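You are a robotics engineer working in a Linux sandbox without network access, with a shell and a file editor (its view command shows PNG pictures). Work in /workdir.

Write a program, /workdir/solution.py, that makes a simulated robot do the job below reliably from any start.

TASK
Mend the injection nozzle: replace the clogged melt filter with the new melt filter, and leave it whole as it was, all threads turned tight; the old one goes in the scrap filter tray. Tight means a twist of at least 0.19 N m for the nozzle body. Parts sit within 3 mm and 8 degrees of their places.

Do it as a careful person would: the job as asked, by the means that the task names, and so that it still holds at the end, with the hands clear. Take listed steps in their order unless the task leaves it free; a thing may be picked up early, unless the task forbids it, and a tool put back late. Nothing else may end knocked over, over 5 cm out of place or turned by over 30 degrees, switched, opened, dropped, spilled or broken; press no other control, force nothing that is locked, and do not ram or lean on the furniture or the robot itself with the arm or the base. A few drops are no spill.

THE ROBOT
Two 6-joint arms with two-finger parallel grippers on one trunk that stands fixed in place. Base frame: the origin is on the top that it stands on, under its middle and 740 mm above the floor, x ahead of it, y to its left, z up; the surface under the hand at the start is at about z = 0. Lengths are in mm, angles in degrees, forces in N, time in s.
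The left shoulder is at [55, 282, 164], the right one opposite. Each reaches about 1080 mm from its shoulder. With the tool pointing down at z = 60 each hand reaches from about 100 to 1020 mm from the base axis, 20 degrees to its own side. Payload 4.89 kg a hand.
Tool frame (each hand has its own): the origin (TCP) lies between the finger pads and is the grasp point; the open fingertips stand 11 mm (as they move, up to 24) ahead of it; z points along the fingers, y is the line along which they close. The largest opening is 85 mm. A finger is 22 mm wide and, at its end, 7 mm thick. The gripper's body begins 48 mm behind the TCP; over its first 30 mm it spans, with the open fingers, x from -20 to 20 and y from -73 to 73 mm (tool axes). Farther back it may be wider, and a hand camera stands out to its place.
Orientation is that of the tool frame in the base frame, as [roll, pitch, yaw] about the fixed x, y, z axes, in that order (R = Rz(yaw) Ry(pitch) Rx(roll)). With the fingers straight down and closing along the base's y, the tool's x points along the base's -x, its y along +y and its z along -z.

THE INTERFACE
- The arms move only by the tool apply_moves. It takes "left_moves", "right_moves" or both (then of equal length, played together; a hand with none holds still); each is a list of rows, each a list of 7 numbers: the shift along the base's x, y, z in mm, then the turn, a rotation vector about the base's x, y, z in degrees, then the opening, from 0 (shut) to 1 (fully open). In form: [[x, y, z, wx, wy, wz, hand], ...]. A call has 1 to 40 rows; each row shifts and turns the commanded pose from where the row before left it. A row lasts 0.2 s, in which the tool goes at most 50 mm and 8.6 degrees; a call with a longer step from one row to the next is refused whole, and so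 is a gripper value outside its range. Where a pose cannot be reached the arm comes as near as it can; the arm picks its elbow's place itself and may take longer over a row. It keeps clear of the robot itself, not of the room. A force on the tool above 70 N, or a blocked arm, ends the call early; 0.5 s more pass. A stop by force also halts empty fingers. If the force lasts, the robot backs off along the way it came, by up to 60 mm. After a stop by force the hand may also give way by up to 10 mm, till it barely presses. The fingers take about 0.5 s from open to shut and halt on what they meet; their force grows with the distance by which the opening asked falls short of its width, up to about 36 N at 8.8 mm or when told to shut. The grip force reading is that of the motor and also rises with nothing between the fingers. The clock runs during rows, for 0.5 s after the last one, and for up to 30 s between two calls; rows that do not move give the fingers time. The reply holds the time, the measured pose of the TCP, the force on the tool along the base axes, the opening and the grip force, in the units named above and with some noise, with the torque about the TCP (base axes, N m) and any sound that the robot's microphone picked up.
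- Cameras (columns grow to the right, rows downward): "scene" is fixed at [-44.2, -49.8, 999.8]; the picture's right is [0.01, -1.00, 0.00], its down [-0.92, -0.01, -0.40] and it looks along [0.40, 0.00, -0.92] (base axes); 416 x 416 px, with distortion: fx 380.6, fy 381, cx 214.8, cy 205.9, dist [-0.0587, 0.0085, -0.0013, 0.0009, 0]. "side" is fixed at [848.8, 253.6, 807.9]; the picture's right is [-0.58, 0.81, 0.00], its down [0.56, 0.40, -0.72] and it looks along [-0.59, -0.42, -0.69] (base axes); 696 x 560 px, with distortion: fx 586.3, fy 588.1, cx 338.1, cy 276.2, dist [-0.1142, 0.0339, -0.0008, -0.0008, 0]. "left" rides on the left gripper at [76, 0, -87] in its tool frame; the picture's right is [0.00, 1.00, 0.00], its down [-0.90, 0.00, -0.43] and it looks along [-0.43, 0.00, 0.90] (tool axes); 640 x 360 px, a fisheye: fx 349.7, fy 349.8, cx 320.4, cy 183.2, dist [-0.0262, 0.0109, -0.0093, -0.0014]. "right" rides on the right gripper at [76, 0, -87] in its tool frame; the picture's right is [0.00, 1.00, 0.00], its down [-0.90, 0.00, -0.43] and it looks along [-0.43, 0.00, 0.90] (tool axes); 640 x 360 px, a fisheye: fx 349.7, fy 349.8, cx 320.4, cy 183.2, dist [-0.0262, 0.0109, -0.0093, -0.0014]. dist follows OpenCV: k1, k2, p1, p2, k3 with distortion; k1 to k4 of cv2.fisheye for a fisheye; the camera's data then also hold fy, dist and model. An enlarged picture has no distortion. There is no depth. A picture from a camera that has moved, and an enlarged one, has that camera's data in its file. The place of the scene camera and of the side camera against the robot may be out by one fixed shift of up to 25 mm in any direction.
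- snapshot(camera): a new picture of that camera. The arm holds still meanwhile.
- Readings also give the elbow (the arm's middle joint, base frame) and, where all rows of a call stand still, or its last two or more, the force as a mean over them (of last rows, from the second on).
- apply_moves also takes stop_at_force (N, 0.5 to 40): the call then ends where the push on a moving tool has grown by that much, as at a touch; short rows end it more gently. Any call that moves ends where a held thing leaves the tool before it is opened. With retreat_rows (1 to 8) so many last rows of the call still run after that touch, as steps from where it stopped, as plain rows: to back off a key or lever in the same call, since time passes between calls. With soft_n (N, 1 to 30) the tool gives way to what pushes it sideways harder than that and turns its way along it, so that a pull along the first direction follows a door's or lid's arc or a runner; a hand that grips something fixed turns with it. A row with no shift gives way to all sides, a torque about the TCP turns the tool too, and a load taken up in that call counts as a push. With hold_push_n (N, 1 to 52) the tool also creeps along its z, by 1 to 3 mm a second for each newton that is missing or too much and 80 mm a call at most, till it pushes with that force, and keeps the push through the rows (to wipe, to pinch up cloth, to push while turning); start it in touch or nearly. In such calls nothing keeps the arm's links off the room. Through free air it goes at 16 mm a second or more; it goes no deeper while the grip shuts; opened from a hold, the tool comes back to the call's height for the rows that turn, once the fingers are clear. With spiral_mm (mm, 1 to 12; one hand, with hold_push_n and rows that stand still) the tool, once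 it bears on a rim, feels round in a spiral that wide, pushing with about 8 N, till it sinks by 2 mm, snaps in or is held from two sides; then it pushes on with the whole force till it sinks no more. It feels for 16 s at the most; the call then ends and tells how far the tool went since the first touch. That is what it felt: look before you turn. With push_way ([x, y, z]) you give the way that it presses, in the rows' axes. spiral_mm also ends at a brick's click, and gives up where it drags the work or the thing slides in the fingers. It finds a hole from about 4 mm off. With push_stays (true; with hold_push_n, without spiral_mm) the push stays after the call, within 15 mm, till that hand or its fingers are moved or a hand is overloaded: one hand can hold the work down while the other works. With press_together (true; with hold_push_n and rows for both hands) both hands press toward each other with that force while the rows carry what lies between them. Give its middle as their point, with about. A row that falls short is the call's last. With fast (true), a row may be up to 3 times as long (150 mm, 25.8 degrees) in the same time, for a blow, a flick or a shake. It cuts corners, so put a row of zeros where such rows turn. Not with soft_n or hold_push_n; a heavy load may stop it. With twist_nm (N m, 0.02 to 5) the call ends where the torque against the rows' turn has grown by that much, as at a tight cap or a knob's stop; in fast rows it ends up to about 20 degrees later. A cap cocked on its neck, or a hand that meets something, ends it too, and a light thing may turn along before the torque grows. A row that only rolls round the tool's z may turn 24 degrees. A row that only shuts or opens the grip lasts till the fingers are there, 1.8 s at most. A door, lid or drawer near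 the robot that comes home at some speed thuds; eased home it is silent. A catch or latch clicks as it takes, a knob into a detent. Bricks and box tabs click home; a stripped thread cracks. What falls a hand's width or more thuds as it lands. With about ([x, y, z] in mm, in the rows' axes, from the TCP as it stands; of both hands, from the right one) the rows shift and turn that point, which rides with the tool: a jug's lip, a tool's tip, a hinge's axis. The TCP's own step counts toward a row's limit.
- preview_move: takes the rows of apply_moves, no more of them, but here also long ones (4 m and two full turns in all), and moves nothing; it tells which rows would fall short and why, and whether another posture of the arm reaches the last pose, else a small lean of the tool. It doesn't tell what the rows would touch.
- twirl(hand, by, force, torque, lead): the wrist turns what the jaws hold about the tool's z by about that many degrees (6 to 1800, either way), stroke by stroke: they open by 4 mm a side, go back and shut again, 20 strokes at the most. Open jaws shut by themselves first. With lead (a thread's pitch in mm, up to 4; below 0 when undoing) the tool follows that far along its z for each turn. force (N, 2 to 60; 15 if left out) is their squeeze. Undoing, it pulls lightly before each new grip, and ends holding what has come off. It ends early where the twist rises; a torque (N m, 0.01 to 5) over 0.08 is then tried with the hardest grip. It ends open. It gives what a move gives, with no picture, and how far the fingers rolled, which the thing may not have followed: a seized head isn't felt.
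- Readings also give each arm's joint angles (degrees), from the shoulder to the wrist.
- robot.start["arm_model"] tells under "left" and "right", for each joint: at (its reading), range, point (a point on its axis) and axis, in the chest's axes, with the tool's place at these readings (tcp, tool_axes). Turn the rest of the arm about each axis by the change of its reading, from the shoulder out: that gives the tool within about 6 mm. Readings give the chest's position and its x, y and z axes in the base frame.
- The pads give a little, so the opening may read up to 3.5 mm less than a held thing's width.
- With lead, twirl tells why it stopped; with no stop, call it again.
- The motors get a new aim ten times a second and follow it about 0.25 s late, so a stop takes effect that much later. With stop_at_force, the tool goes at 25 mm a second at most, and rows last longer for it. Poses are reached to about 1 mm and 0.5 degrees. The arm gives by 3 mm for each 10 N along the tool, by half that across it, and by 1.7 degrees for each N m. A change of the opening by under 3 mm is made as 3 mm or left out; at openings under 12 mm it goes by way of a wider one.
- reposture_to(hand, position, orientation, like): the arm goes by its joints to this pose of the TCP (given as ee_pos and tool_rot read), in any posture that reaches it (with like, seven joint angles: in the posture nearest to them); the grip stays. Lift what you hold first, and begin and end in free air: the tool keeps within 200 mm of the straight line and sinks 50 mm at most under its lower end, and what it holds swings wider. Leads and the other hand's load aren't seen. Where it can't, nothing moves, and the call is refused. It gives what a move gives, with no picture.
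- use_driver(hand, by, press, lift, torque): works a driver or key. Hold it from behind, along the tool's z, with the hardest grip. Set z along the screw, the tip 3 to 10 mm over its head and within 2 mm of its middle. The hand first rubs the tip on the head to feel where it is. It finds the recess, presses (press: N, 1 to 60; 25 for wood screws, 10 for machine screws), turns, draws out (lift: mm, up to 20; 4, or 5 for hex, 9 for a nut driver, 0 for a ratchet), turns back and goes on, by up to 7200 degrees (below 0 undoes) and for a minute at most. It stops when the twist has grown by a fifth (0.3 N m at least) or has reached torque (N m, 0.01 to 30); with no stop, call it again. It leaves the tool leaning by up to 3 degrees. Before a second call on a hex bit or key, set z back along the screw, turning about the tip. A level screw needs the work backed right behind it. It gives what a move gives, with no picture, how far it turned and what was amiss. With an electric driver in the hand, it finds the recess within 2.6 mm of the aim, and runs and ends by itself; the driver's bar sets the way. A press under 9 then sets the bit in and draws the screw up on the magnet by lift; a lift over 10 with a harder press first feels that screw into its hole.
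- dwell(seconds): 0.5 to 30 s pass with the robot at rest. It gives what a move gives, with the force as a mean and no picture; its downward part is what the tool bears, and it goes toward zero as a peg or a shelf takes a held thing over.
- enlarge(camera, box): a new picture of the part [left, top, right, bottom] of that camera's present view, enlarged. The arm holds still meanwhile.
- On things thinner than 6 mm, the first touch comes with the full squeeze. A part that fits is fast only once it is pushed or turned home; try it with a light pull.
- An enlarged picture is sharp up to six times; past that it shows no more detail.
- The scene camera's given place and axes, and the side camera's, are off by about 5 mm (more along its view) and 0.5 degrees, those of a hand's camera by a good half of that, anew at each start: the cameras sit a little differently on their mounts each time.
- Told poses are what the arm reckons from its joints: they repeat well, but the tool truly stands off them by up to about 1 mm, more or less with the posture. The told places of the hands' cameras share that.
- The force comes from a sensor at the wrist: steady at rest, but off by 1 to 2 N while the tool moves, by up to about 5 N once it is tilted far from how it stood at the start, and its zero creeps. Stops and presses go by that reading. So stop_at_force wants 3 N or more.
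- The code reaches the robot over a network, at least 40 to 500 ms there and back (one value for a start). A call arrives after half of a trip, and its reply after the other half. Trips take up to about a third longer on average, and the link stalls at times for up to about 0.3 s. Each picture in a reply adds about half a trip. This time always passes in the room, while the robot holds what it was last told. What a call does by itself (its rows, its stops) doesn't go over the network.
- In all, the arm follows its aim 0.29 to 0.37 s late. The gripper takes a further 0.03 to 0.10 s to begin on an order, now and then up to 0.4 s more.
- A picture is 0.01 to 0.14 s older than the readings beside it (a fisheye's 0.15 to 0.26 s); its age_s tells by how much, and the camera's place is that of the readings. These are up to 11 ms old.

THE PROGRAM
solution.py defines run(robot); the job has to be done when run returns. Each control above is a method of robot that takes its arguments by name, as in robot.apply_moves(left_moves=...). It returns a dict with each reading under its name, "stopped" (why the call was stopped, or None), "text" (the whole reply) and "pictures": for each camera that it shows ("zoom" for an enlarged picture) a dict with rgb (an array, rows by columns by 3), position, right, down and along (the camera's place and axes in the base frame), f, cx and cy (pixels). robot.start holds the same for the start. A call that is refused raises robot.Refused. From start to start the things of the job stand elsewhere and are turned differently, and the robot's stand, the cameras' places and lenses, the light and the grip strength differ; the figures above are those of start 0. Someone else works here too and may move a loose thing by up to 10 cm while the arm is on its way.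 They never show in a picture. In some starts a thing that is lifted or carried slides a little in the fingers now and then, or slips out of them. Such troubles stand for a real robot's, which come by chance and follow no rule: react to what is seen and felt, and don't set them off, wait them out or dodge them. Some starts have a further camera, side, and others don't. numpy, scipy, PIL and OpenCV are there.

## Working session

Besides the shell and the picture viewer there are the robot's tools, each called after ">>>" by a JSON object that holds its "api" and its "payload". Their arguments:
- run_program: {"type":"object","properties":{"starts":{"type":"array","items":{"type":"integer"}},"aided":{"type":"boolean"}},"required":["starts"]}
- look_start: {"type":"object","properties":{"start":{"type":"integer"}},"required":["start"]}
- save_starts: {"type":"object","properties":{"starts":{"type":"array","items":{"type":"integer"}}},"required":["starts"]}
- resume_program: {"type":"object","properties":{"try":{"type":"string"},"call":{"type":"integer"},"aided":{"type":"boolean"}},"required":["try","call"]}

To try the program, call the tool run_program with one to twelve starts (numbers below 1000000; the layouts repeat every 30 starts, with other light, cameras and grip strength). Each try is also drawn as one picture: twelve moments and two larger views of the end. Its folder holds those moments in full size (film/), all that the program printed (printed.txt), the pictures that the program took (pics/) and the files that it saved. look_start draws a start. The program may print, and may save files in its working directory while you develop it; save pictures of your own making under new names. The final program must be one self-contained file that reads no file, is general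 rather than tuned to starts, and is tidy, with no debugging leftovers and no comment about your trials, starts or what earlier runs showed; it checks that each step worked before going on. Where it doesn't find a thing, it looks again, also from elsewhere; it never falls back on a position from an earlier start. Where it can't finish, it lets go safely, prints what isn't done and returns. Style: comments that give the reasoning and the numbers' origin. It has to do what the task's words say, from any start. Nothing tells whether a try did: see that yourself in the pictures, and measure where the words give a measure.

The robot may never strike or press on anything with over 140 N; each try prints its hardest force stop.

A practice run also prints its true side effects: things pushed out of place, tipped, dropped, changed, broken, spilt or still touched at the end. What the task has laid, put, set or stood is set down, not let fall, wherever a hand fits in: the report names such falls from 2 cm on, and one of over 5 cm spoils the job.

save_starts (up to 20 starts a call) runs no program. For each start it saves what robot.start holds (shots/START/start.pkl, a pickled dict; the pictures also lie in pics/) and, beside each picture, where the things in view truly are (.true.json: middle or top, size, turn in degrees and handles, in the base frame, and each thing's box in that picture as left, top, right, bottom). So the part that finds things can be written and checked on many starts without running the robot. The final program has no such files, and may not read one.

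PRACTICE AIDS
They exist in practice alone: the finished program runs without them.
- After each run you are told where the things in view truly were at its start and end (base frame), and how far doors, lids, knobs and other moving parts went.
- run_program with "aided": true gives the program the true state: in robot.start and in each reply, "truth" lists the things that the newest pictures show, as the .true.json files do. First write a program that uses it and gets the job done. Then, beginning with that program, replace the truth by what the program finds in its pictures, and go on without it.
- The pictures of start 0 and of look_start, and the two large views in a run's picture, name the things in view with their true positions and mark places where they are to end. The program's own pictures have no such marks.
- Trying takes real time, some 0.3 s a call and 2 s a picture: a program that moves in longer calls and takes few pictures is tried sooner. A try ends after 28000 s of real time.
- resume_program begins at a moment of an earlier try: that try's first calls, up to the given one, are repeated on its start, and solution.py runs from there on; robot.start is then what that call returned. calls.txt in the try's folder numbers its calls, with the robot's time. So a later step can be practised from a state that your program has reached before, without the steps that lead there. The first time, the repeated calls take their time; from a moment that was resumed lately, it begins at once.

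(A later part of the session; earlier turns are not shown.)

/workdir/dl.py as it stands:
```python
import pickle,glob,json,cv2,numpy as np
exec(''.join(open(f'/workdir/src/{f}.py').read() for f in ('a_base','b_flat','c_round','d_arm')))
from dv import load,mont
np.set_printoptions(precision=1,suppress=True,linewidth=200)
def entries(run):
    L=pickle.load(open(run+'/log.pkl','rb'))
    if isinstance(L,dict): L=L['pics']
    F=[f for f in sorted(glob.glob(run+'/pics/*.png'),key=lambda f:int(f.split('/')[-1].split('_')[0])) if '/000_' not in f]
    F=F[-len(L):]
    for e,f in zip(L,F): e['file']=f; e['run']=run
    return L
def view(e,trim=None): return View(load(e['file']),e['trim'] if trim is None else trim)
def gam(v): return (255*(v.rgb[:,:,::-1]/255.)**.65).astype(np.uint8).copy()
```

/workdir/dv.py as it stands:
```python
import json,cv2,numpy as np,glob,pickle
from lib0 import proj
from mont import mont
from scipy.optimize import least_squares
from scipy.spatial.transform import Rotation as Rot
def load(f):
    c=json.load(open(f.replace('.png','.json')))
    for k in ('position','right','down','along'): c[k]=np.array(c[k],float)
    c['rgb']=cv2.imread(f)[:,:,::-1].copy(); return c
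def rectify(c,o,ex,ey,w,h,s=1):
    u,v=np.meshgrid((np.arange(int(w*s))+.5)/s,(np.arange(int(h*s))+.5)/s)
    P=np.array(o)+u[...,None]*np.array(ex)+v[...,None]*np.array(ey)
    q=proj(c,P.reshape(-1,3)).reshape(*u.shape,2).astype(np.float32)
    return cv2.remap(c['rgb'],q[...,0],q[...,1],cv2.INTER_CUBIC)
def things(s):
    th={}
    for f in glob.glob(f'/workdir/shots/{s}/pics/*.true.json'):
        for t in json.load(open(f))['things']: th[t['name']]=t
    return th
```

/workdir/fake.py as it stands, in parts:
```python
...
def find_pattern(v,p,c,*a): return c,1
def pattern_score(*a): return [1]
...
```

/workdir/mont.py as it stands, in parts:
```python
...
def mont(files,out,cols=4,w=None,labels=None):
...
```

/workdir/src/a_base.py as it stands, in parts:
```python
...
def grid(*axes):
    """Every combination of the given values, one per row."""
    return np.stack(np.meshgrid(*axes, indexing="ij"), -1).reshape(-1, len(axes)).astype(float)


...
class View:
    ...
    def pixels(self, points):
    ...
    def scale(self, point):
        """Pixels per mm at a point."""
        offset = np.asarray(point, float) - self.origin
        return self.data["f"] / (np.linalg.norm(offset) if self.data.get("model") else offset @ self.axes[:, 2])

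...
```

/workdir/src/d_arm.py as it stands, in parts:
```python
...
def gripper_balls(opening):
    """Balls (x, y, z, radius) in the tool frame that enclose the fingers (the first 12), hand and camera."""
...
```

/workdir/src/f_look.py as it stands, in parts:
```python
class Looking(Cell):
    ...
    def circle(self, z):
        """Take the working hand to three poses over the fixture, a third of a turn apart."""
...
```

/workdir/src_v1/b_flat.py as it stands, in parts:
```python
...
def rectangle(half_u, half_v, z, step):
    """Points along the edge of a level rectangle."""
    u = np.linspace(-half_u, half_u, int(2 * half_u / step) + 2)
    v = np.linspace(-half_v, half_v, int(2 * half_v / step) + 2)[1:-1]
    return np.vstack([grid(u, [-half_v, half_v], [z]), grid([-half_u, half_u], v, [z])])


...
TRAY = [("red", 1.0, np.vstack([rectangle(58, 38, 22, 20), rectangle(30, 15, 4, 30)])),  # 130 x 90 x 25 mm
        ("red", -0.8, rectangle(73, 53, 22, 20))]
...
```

```bash
cd /workdir && for s in 18 5 13; do echo == $s; grep -v 'undo\|hexagon' runs/014_start$s/log.txt | awk -F'[# ]' '{n=$2+0; if(n==0) n=$5+0; if (n>=88 && n<=128) print}' | cut -c1-210; done
```

```text
== 18
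   #88 apply_moves ['head pan, tilt: [21.3, 68.8]']
   #89 apply_moves ['head pan, tilt: [21.3, 68.8]']
   #90 apply_moves ['head pan, tilt: [21.3, 68.8]']
#90 t=169 took clogged filter 18.00 [-0.1  0.9  0.2 -0.1 -0. ] [-0.6  2.4  0.1]
   #91 apply_moves ['head pan, tilt: [21.3, 68.8]']
#91 t=171 lifted clogged filter [ 0.5 -0.4 -1.7] 18.00 None
#91 t=171 travel left [ 70.2 168.3  92.   19.5  -0. ] room 12.00 need 11.00 tries 0 wait 0
   #93 apply_moves ['head pan, tilt: [21.3, 68.8]']
#94 t=174 tray [ 61.9 174.6 118.1] 0.90 known [ 70.2 168.3 116.2] 0.67   TRUE [66.0, 177.0, 4.0] yaw -62.0 tilt None
#94 t=174 tray [ 61.9 174.6 118.1] 0.90   TRUE [66.0, 177.0, 4.0] yaw -62.0 tilt None
#94 t=174 travel left [ 61.9 174.6  92.   18.5  -0. ] room 12.00 need 11.00 tries 0 wait 0
   #96 apply_moves ['head pan, tilt: [21.3, 68.8]']
#97 t=176 tray [ 62.5 171.8 116.7] 0.87 known [ 61.9 174.6 118.1] 0.83   TRUE [66.0, 177.0, 4.0] yaw -62.0 tilt None
   #98 apply_moves ['head pan, tilt: [21.3, 68.8]']
   #99 apply_moves ['head pan, tilt: [21.3, 68.8]']
#99 t=181 lowered clogged filter -0.40 [ 62.2 174.6  46.8  18.9  -0. ] [-0.3  0.2  1. ] 18.00 True
   #100 apply_moves ['head pan, tilt: [21.3, 68.8]']
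   #101 apply_moves ['head pan, tilt: [21.3, 68.8]']
#102 t=185 measured clogged filter [ 62.1 173.3   4. ] 0.64 off [ 0.1 -1.2  0. ] sight [0.5 0.1]   TRUE [62.0, 175.0, 27.0] yaw -89.0 tilt 0
   #103 apply_moves ['head pan, tilt: [21.3, 68.8]']
#103 t=187 travel left [ 190.9 -203.4  116.     9.     0. ] room 12.00 need 11.00 tries 54 wait 0
   #105 apply_moves ['head pan, tilt: [21.3, 68.8]']
#106 t=192 measured new filter [ 187.6 -203.1    0. ] 0.10 off [-3.3  0.4  0. ] sight [0.4 0.1]   TRUE [194.0, -137.0, 23.0] yaw 80.0 tilt 0
#107 t=192 travel left [ 178.4 -218.4  136.     7.4    0. ] room 3.18 need 2.18 tries 0 wait 0
   #109 apply_moves ['head pan, tilt: [21.3, 68.8]']
#110 t=194 measured new filter [ 178.4 -219.9    0. ] 0.44 off [ 0.  -1.5  0. ] sight [0.4 0.1]   TRUE [194.0, -137.0, 23.0] yaw 80.0 tilt 0
   #111 apply_moves ['head pan, tilt: [21.3, 68.8]']
#111 t=196 travel left [ 178.4 -219.9  116.     7.4    0. ] room 12.00 need 11.00 tries 0 wait 3
#111 t=196 travel right [ 194. -890.  440.  -90.    0.] room -56.61 need 2.88 tries 301 wait 0
#111 t=196 travel left [530. 286. 440.   0.   0.] room 3.88 need 2.88 tries 12 wait 0
   #113 apply_moves ['head pan, tilt: [21.3, 68.8]']
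#113 t=204 travel right [ 194. -890.  440.  -90.    0.] room 12.00 need 11.00 tries 0 wait 0
   #115 apply_moves ['head pan, tilt: [21.3, 68.8]']
#115 t=210 travel left [ 178.4 -219.9  116.     7.4    0. ] room 12.00 need 11.00 tries 0 wait 0
   #117 apply_moves ['head pan, tilt: [21.3, 68.8]']
#118 t=215 measured new filter [ 176.8 -220.2    0. ] 0.38 off [-1.6 -0.2  0. ] sight [0.5 0.1]   TRUE [194.0, -137.0, 23.0] yaw 80.0 tilt 0
   #119 apply_moves ['head pan, tilt: [21.3, 68.8]']
   #120 apply_moves ['head pan, tilt: [21.3, 68.8]']
   #121 apply_moves ['head pan, tilt: [21.3, 68.8]']
#121 t=221 took new filter 0.00 [ 0.5 -0.   0.2  0.2  0. ] [-0.1  0.2  0.2]
   #122 apply_moves ['head pan, tilt: [21.3, 68.8]']
   #123 apply_moves ['head pan, tilt: [21.3, 68.8]']
   #124 apply_moves ['head pan, tilt: [21.3, 68.8]']
#124 t=227 travel left [ 176.8 -220.2  116.     7.2    0. ] room 12.00 need 11.00 tries 0 wait 0
   #126 apply_moves ['head pan, tilt: [21.3, 68.8]']
#127 t=228 measured new filter [ 176.6 -220.3    0. ] 0.37 off [-0.2 -0.1  0. ] sight [0.5 0.1]   TRUE [194.0, -137.0, 23.0] yaw 80.0 tilt 0
   #128 apply_moves ['head pan, tilt: [21.3, 68.8]']
== 5
#89 t=175 measured clogged filter [971.3  73.2   4. ] 0.61 off [ 0.9 -1.1  0. ] sight [ 0.1 -0.2]   TRUE [970.0, 75.0, 27.0] yaw 144.0 tilt 0
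#90 t=176 travel left [720.3 410.2 116.  145.8   0. ] room 12.00 need 11.00 tries 4 wait 0
#93 t=180 measured new filter [720.1 410.2   0. ] 0.60 off [-0.2  0.   0. ] sight [-0.4  0.3]   TRUE [719.0, 412.0, 23.0] yaw 17.0 tilt 0
#96 t=186 took new filter 18.00 [ 0.1 -0.2  0.6  0.3  0.2] [-0.3  0.4  0.6]
#97 t=188 lifted new filter [ 0.1  0.7 -1.1] 18.00 None
#97 t=188 travel left [850.8 188.4 115.6 128.    0.2] room 12.00 need 11.00 tries 10 wait 0
   #99 STOP stopped in row 6 (left hand): the held thing left the tool; the commanded pose is now the measured one
#99 t=190 FAILED fit_new_filter the new filter left the fingers
#101 t=194 travel left [737.7 381.3 220.   -6.9   0. ] room 12.00 need 11.00 tries 0 wait 0
#104 t=199 travel left [837.7 371.3 136.   -8.7   0. ] room 12.00 need 11.00 tries 0 wait 0
#107 t=202 measured new filter [844.3 371.9   0. ] 0.39 off [6.6 0.6 0. ] sight [ 0.5 -0.1]   TRUE [746.0, 445.0, 9.0] yaw -39.0 tilt 90
#108 t=204 travel left [844.3 371.9 116.   -8.7   0. ] room 12.00 need 11.00 tries 0 wait 0
#111 t=206 measured new filter [843.8 372.    0. ] 0.39 off [-0.5  0.1  0. ] sight [ 0.5 -0.1]   TRUE [746.0, 445.0, 9.0] yaw -39.0 tilt 90
#114 t=212 took new filter 0.00 [-0.2 -0.  -0.5 -0.  -0.1] [0.  0.4 0.4]
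#117 t=218 travel left [843.8 372.  116.   -8.7   0. ] room 12.00 need 11.00 tries 0 wait 0
#120 t=219 measured new filter [844.1 372.    0. ] 0.39 off [0.2 0.  0. ] sight [ 0.5 -0.1]   TRUE [746.0, 445.0, 9.0] yaw -39.0 tilt 90
#123 t=225 took new filter 0.00 [-0.2 -0.  -0.6 -0.   0. ] [0.  0.6 0.2]
#126 t=231 travel left [844.1 372.  116.   -8.7   0. ] room 12.00 need 11.00 tries 0 wait 0
== 13
#89 t=208 measured clogged filter [988.2  81.1   4. ] 0.62 off [ 1.  -0.6  0. ] sight [ 0.1 -0.3]   TRUE [987.0, 83.0, 27.0] yaw 131.0 tilt 0
#90 t=211 travel left [944.9 201.9 114.9 113.9  10. ] room 12.00 need 11.00 tries 0 wait 0
#93 t=214 measured new filter [950.  189.5   0. ] 0.64 off [ 0.  -0.8  0. ] sight [-0.1  0.2]   TRUE [949.0, 191.0, 23.0] yaw 92.0 tilt 0
#96 t=222 took new filter 17.90 [-0.3  0.4  0.1 -0.2 -0.1] [ 0.7 -0.2  0.7]
#97 t=224 lifted new filter [ 0.9  0.4 -0.6] 17.90 None
#97 t=224 travel left [851.  189.7 115.1 113.1   9.9] room 11.24 need 11.00 tries 2 wait 0
#103 t=235 lowered new filter 14.20 [850.9 189.   99.3 113.2  10. ] [-1.4  0.  -0.5] 17.90 True
   #104 apply_moves ['the left tool went since the first touch: [-1.3, 0.1, -14.5]']
   #104 STOP stopped in row 10 (left hand): it sank and bears again, or is held from two sides; the commanded pose is now the measured one
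#104 t=238 spiral 0.01 [-1.3 -0.4  0.  -0.   0.9] [ 1.  -0.7  1.2]
#107 t=243 measured new filter [851.1 189.2  42. ] 0.66 off [ 0.  -0.1  0. ] sight [-0.1  0.2]   TRUE [850.0, 190.0, 65.0] yaw 92.0 tilt 0
#108 t=246 travel left [792.7 384.4 160.  127.7   0. ] room 12.00 need 11.00 tries 0 wait 0
#111 t=249 measured nozzle body [792.8 384.3   0. ] 0.68 off [ 0.1 -0.1  0. ] sight [-0.3  0.4]   TRUE [792.0, 385.0, 45.0] yaw 133.0 tilt 0
#114 t=258 took nozzle body 34.70 [-0.  -0.3  0.2 -0.2 -0.3] [-0.4 -0.8  1.3]
#115 t=260 lifted nozzle body [ 0.6  0.1 -4.3] 34.70 None
#115 t=260 travel left [851.1 189.1 165.2  86.   -0.3] room 12.00 need 11.00 tries 4 wait 0
   #117 STOP stopped in row 5 (left hand): the held thing left the tool; the commanded pose is now the measured one
#117 t=263 FAILED screw_on_body the nozzle body left the fingers
#119 t=266 travel left [798.9 364.9 220.  -23.9   0. ] room 12.00 need 11.00 tries 0 wait 0
#122 t=273 travel left [841.4 282.4 180.  -30.3   0. ] room 12.00 need 11.00 tries 0 wait 0
#125 t=277 measured nozzle body [849.3 278.2   0. ] 0.05 off [ 7.9 -4.1  0. ] sight [ 0.4 -0.2]   TRUE [871.0, 517.0, 19.0] yaw 61.0 tilt 94
#125 t=277 travel left [828.9 412.4 180.  -20.5   0. ] room 12.00 need 11.00 tries 0 wait 0
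#128 t=280 measured nozzle body [832.3 423.6   0. ] 0.23 off [ 3.4 11.2  0. ] sight [ 0.4 -0.1]   TRUE [871.0, 517.0, 19.0] yaw 61.0 tilt 94
#128 t=280 travel left [798.9 364.9 220.  126.2   0. ] room 12.00 need 11.00 tries 0 wait 0
```

```bash
cd /workdir && python3 - <<'E'
from dl import *
ims=[];labs=[]
for run,lo,hi in [('runs/014_start13',118,160),('runs/014_start5',100,108),('runs/014_start18',106,110)]:
    for e in entries(run):
        if lo<=e['n']<=hi and (e['name']=='snapshot' or '13' not in run):
            v=view(e); ims.append(cv2.resize(gam(v),(640,360)) if e['name']=='snapshot' else cv2.resize(gam(v),(360,360))); labs.append('%s #%d'%(run[-7:],e['n']))
mont(ims[:12],'v/m.png',3,None,labs)
E
sed -n '/^#1[0-9] /p;/^#2[0-9] /p' runs/014_start18/log.txt | grep -v travel | cut -c1-200
```

```text
#12 t=14 leaflet [369.8  -2.  275. ] 0.84   TRUE [366.0, -1.0, 133.0] yaw -85.0 tilt 0
#21 t=26 calibrated left [0.8 1.1 2.5 0.1 0.1 0.7] [200.2 -41.7  89.6] 0.23
#21 t=26 terminal 179.00 0.49   TRUE [197.0, -40.0, 78.0] yaw -90.0 tilt 0
#21 t=26 tray [ 70.2 168.3 116.2] 0.99   TRUE [66.0, 177.0, 4.0] yaw -62.0 tilt None
#26 t=35 measured new filter [ 185.9 -232.4    0. ] 0.17 off [-11.8  11.8   0. ] sight [0.2 0.4]   TRUE [194.0, -137.0, 23.0] yaw 80.0 tilt 0
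#29 t=37 measured new filter [ 193.8 -213.4    0. ] 0.14 off [ -3.9 -11.8   0. ] sight [0.2 0.3]   TRUE [194.0, -137.0, 23.0] yaw 80.0 tilt 0
```

View /workdir/v/m.png

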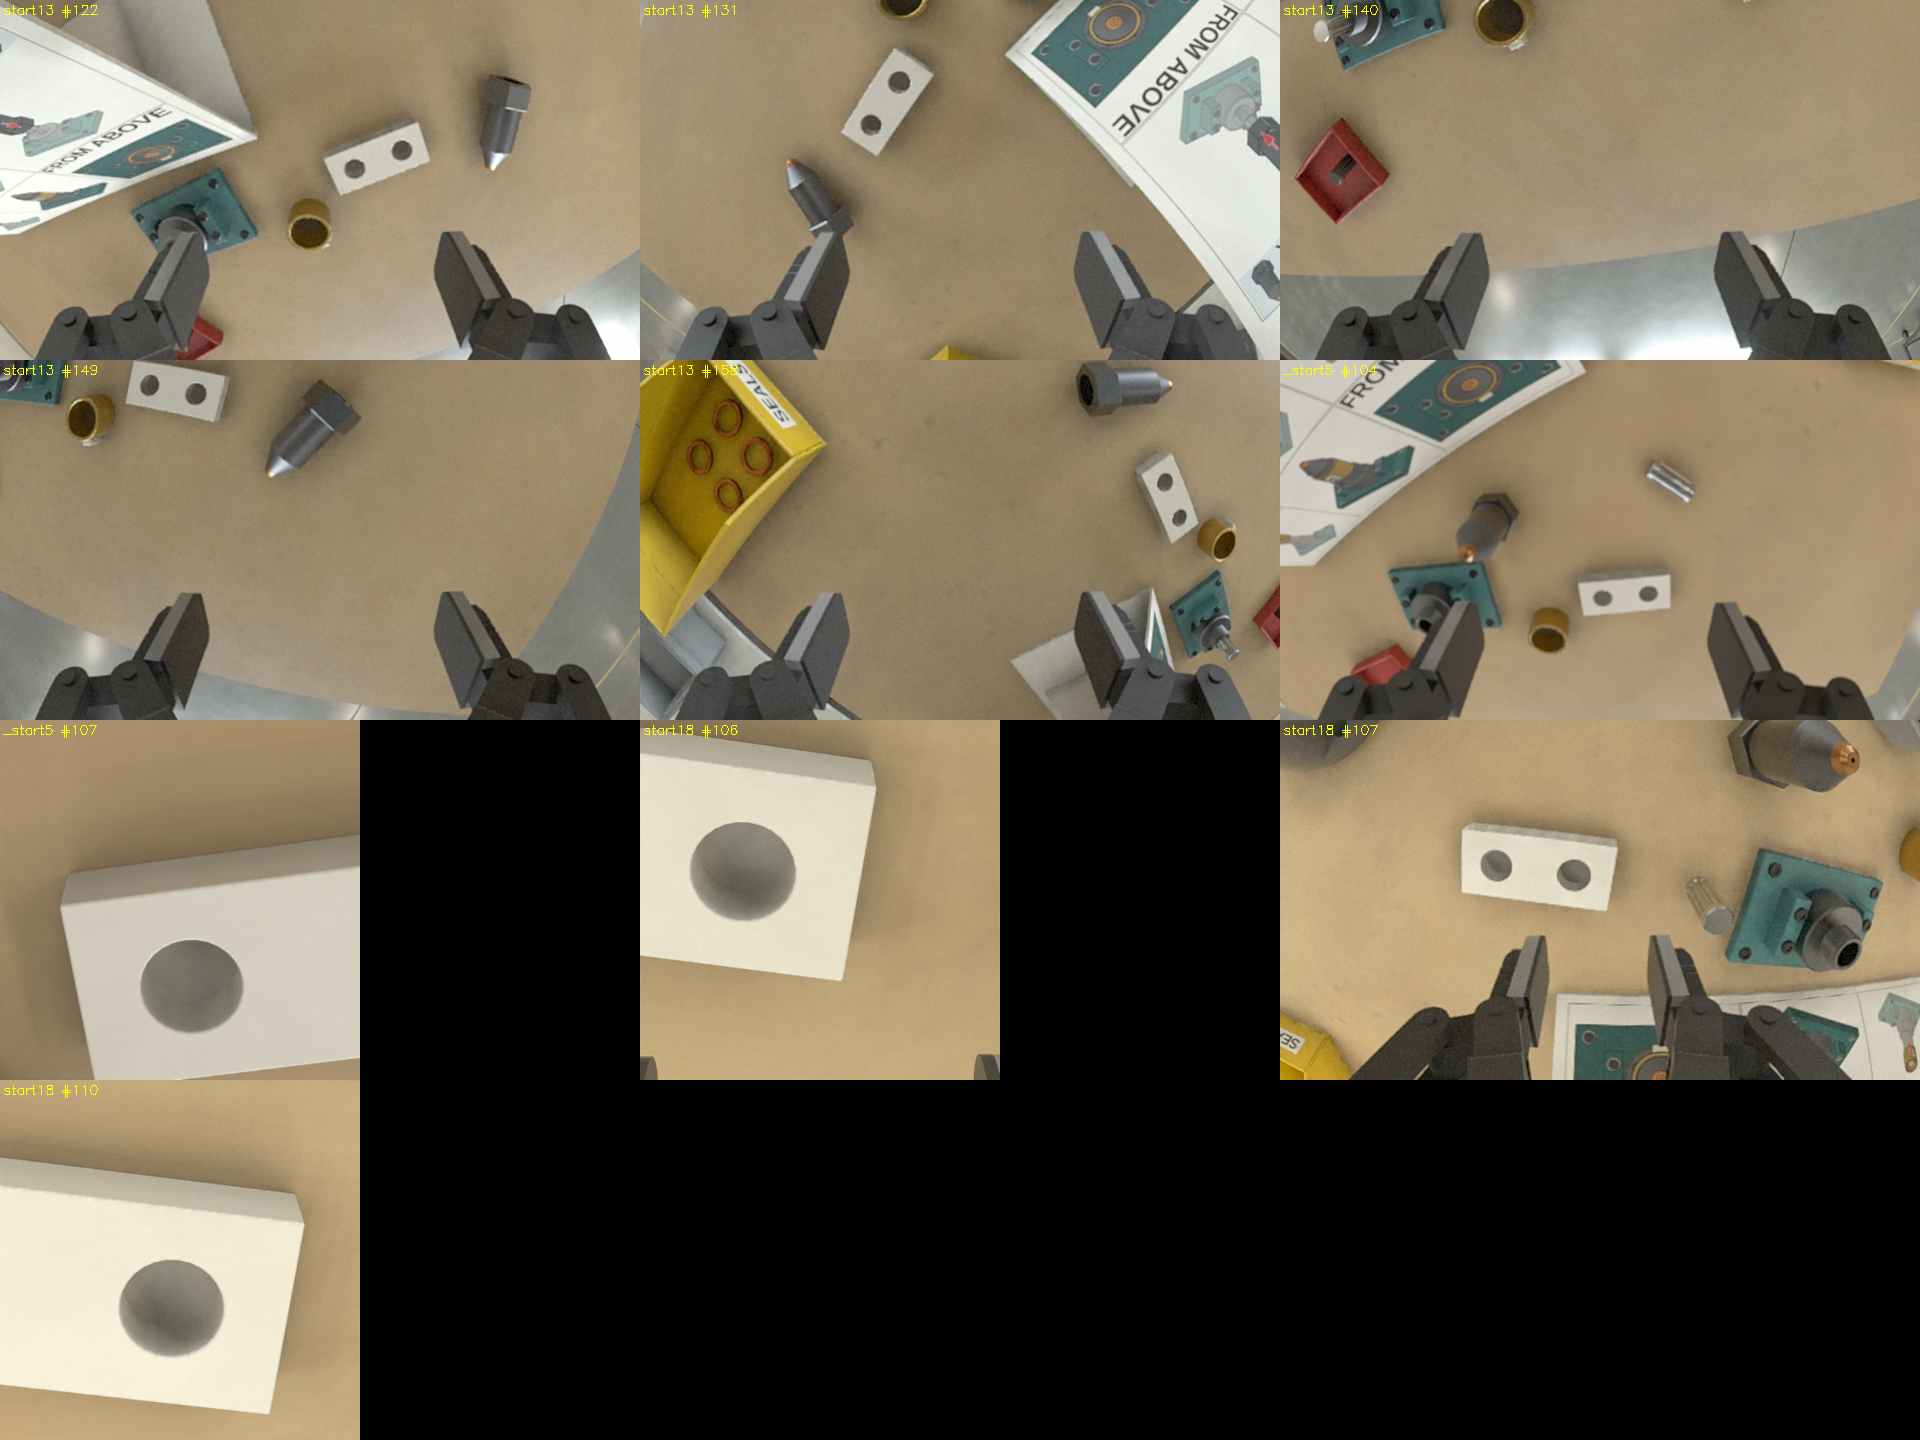

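```bash
cd /workdir && cat > t7.py <<'E'
from dl import *
import time
BLOCK = [("paper", 1.0, np.vstack([rectangle(41, 16, 18, 10), grid([0], [-8, 0, 8], [18])])),
         ("table", 0.7, rectangle(57, 32, 5, 16)), ("paper", -0.5, rectangle(53, 28, 12, 16))]
TRAY2 = [("red", 1.0, np.vstack([rectangle(63, 43, 24, 20), rectangle(62, 42, 1, 20), rectangle(30, 15, 4, 30)])),
        ("red", -0.5, rectangle(73, 53, 12, 20))]
for run in sorted(glob.glob('runs/014*'))+['runs/012_start14']:
    E=entries(run)
    trim=[e for e in E if e['trim'].any()][0]['trim']
    V=[view(e,trim) for e in E if e['name']=='snapshot'][:3]
    T={}
    for e in E: T={**e['truth'],**T}
    c=T['nozzle body']['centre']
    t=time.time()
    print(run[5:],'block',*find_pattern(V,BLOCK,c,340,np.arange(0,180,20),10),T.get('filter block',{}).get('centre'),'%.1f'%(time.time()-t))
    tr=np.array([*T['scrap']['top'][:2],T['scrap']['yaw']%180])
    print('     tray',[(p-tr,round(s,2)) for P in (TRAY,TRAY2) for p,s in [find_pattern(V,P,c,450,np.arange(0,180,30),20)]])
    for e in E:
        if e['name']=='snapshot' and e['load']=='clogged filter':
            v=view(e)
            for *cc,r in gripper_balls(18)[:18]:
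                cc=e['pose'][:3]+e['axes']@cc; cv2.circle(v.clear,tuple(map(int,v.pixels(cc))),int(1.3*r*v.scale(cc)),0,-1)
            print('        near',[(p-tr,round(s,2),pattern_score([v],P,tr[None]).round(2)) for P in (TRAY,TRAY2) for p,s in [find_pattern([v],P,tr,140,np.arange(0,180,30),20)]])
E
python3 t7.py
```

```text
014_start0 block [ 292.5 -237.5   87.5] 0.9654790163040161 [290.0, -240.0, 9.0] 0.4
     tray [(array([ 0. , -4. ,  0.2]), 1.0), (array([0. , 1. , 0.2]), 0.78)]
        near [(array([-1.2,  1.2,  1.2]), 0.9, array([0.9], dtype=float32)), (array([0. , 0. , 0.2]), 0.77, array([0.8], dtype=float32))]
014_start13 block [860.  386.2  90. ] 0.9968859553337097 [860.0, 390.0, 9.0] 0.4
     tray [(array([-0.5,  4.5,  2.5]), 0.88), (array([-0.5, -0.5, -1.2]), 0.67)]
        near [(array([ 12.5, -27.5,   2.5]), 0.71, array([0.6], dtype=float32)), (array([  5. , -12.5,  -1.2]), 0.63, array([0.6], dtype=float32))]
014_start18 block [ 188.8 -238.8   90. ] 0.9209589958190918 [190.0, -240.0, 9.0] 0.4
     tray [(array([ 6.5, -7. , -1.8]), 1.0), (array([ 1.5, -2. , -1.8]), 0.77)]
        near [(array([-4.4, -1.9, -0.8]), 0.9, array([0.8], dtype=float32)), (array([ 0. , -2.5, -1.8]), 0.73, array([0.7], dtype=float32))]
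        near [(array([-2.5, -5. , -5.5]), 0.87, array([0.8], dtype=float32)), (array([0., 0., 2.]), 0.72, array([0.7], dtype=float32))]
014_start25 block [ 290. -335.   90.] 0.9338225722312927 [290.0, -340.0, 9.0] 0.3
     tray [(array([ 4.5, -7. ,  0.8]), 0.93), (array([4.5, 0.5, 0.8]), 0.78)]
        near [(array([-0.8, -1.6, -0.6]), 0.87, array([0.9], dtype=float32)), (array([0. , 0. , 0.8]), 0.8, array([0.8], dtype=float32))]
        near [(array([-5. , -5. ,  0.8]), 0.87, array([0.8], dtype=float32)), (array([0. , 0. , 0.8]), 0.72, array([0.7], dtype=float32))]
014_start29 block [ 240.  -338.8   90. ] 0.9976661801338196 [240.0, -340.0, 9.0] 0.4
     tray [(array([ 1.5, -7. ,  2.2]), 0.98), (array([-1. , -0.8,  2.2]), 0.77)]
        near [(array([-5. ,  0. ,  2.2]), 0.87, array([0.8], dtype=float32)), (array([ 0. ,  0. , -1.5]), 0.71, array([0.7], dtype=float32))]
014_start5 block [861.2 386.2  90. ] 0.9995627403259277 [860.0, 390.0, 9.0] 0.3
     tray [(array([-3. ,  2. ,  0.5]), 0.95), (array([-0.5, -3. ,  0.5]), 0.74)]
        near [(array([ 5. , -2.5, -3.2]), 0.73, array([0.7], dtype=float32)), (array([  5. , -12.5,   0.5]), 0.61, array([0.6], dtype=float32))]
012_start14 block [ 190.  -186.2   90. ] 0.9988483190536499 [190.0, -190.0, 9.0] 0.4
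     tray [(array([ 0.5, -4.5, -1.2]), 0.92), (array([-2. ,  0.5,  2.5]), 0.73)]
```

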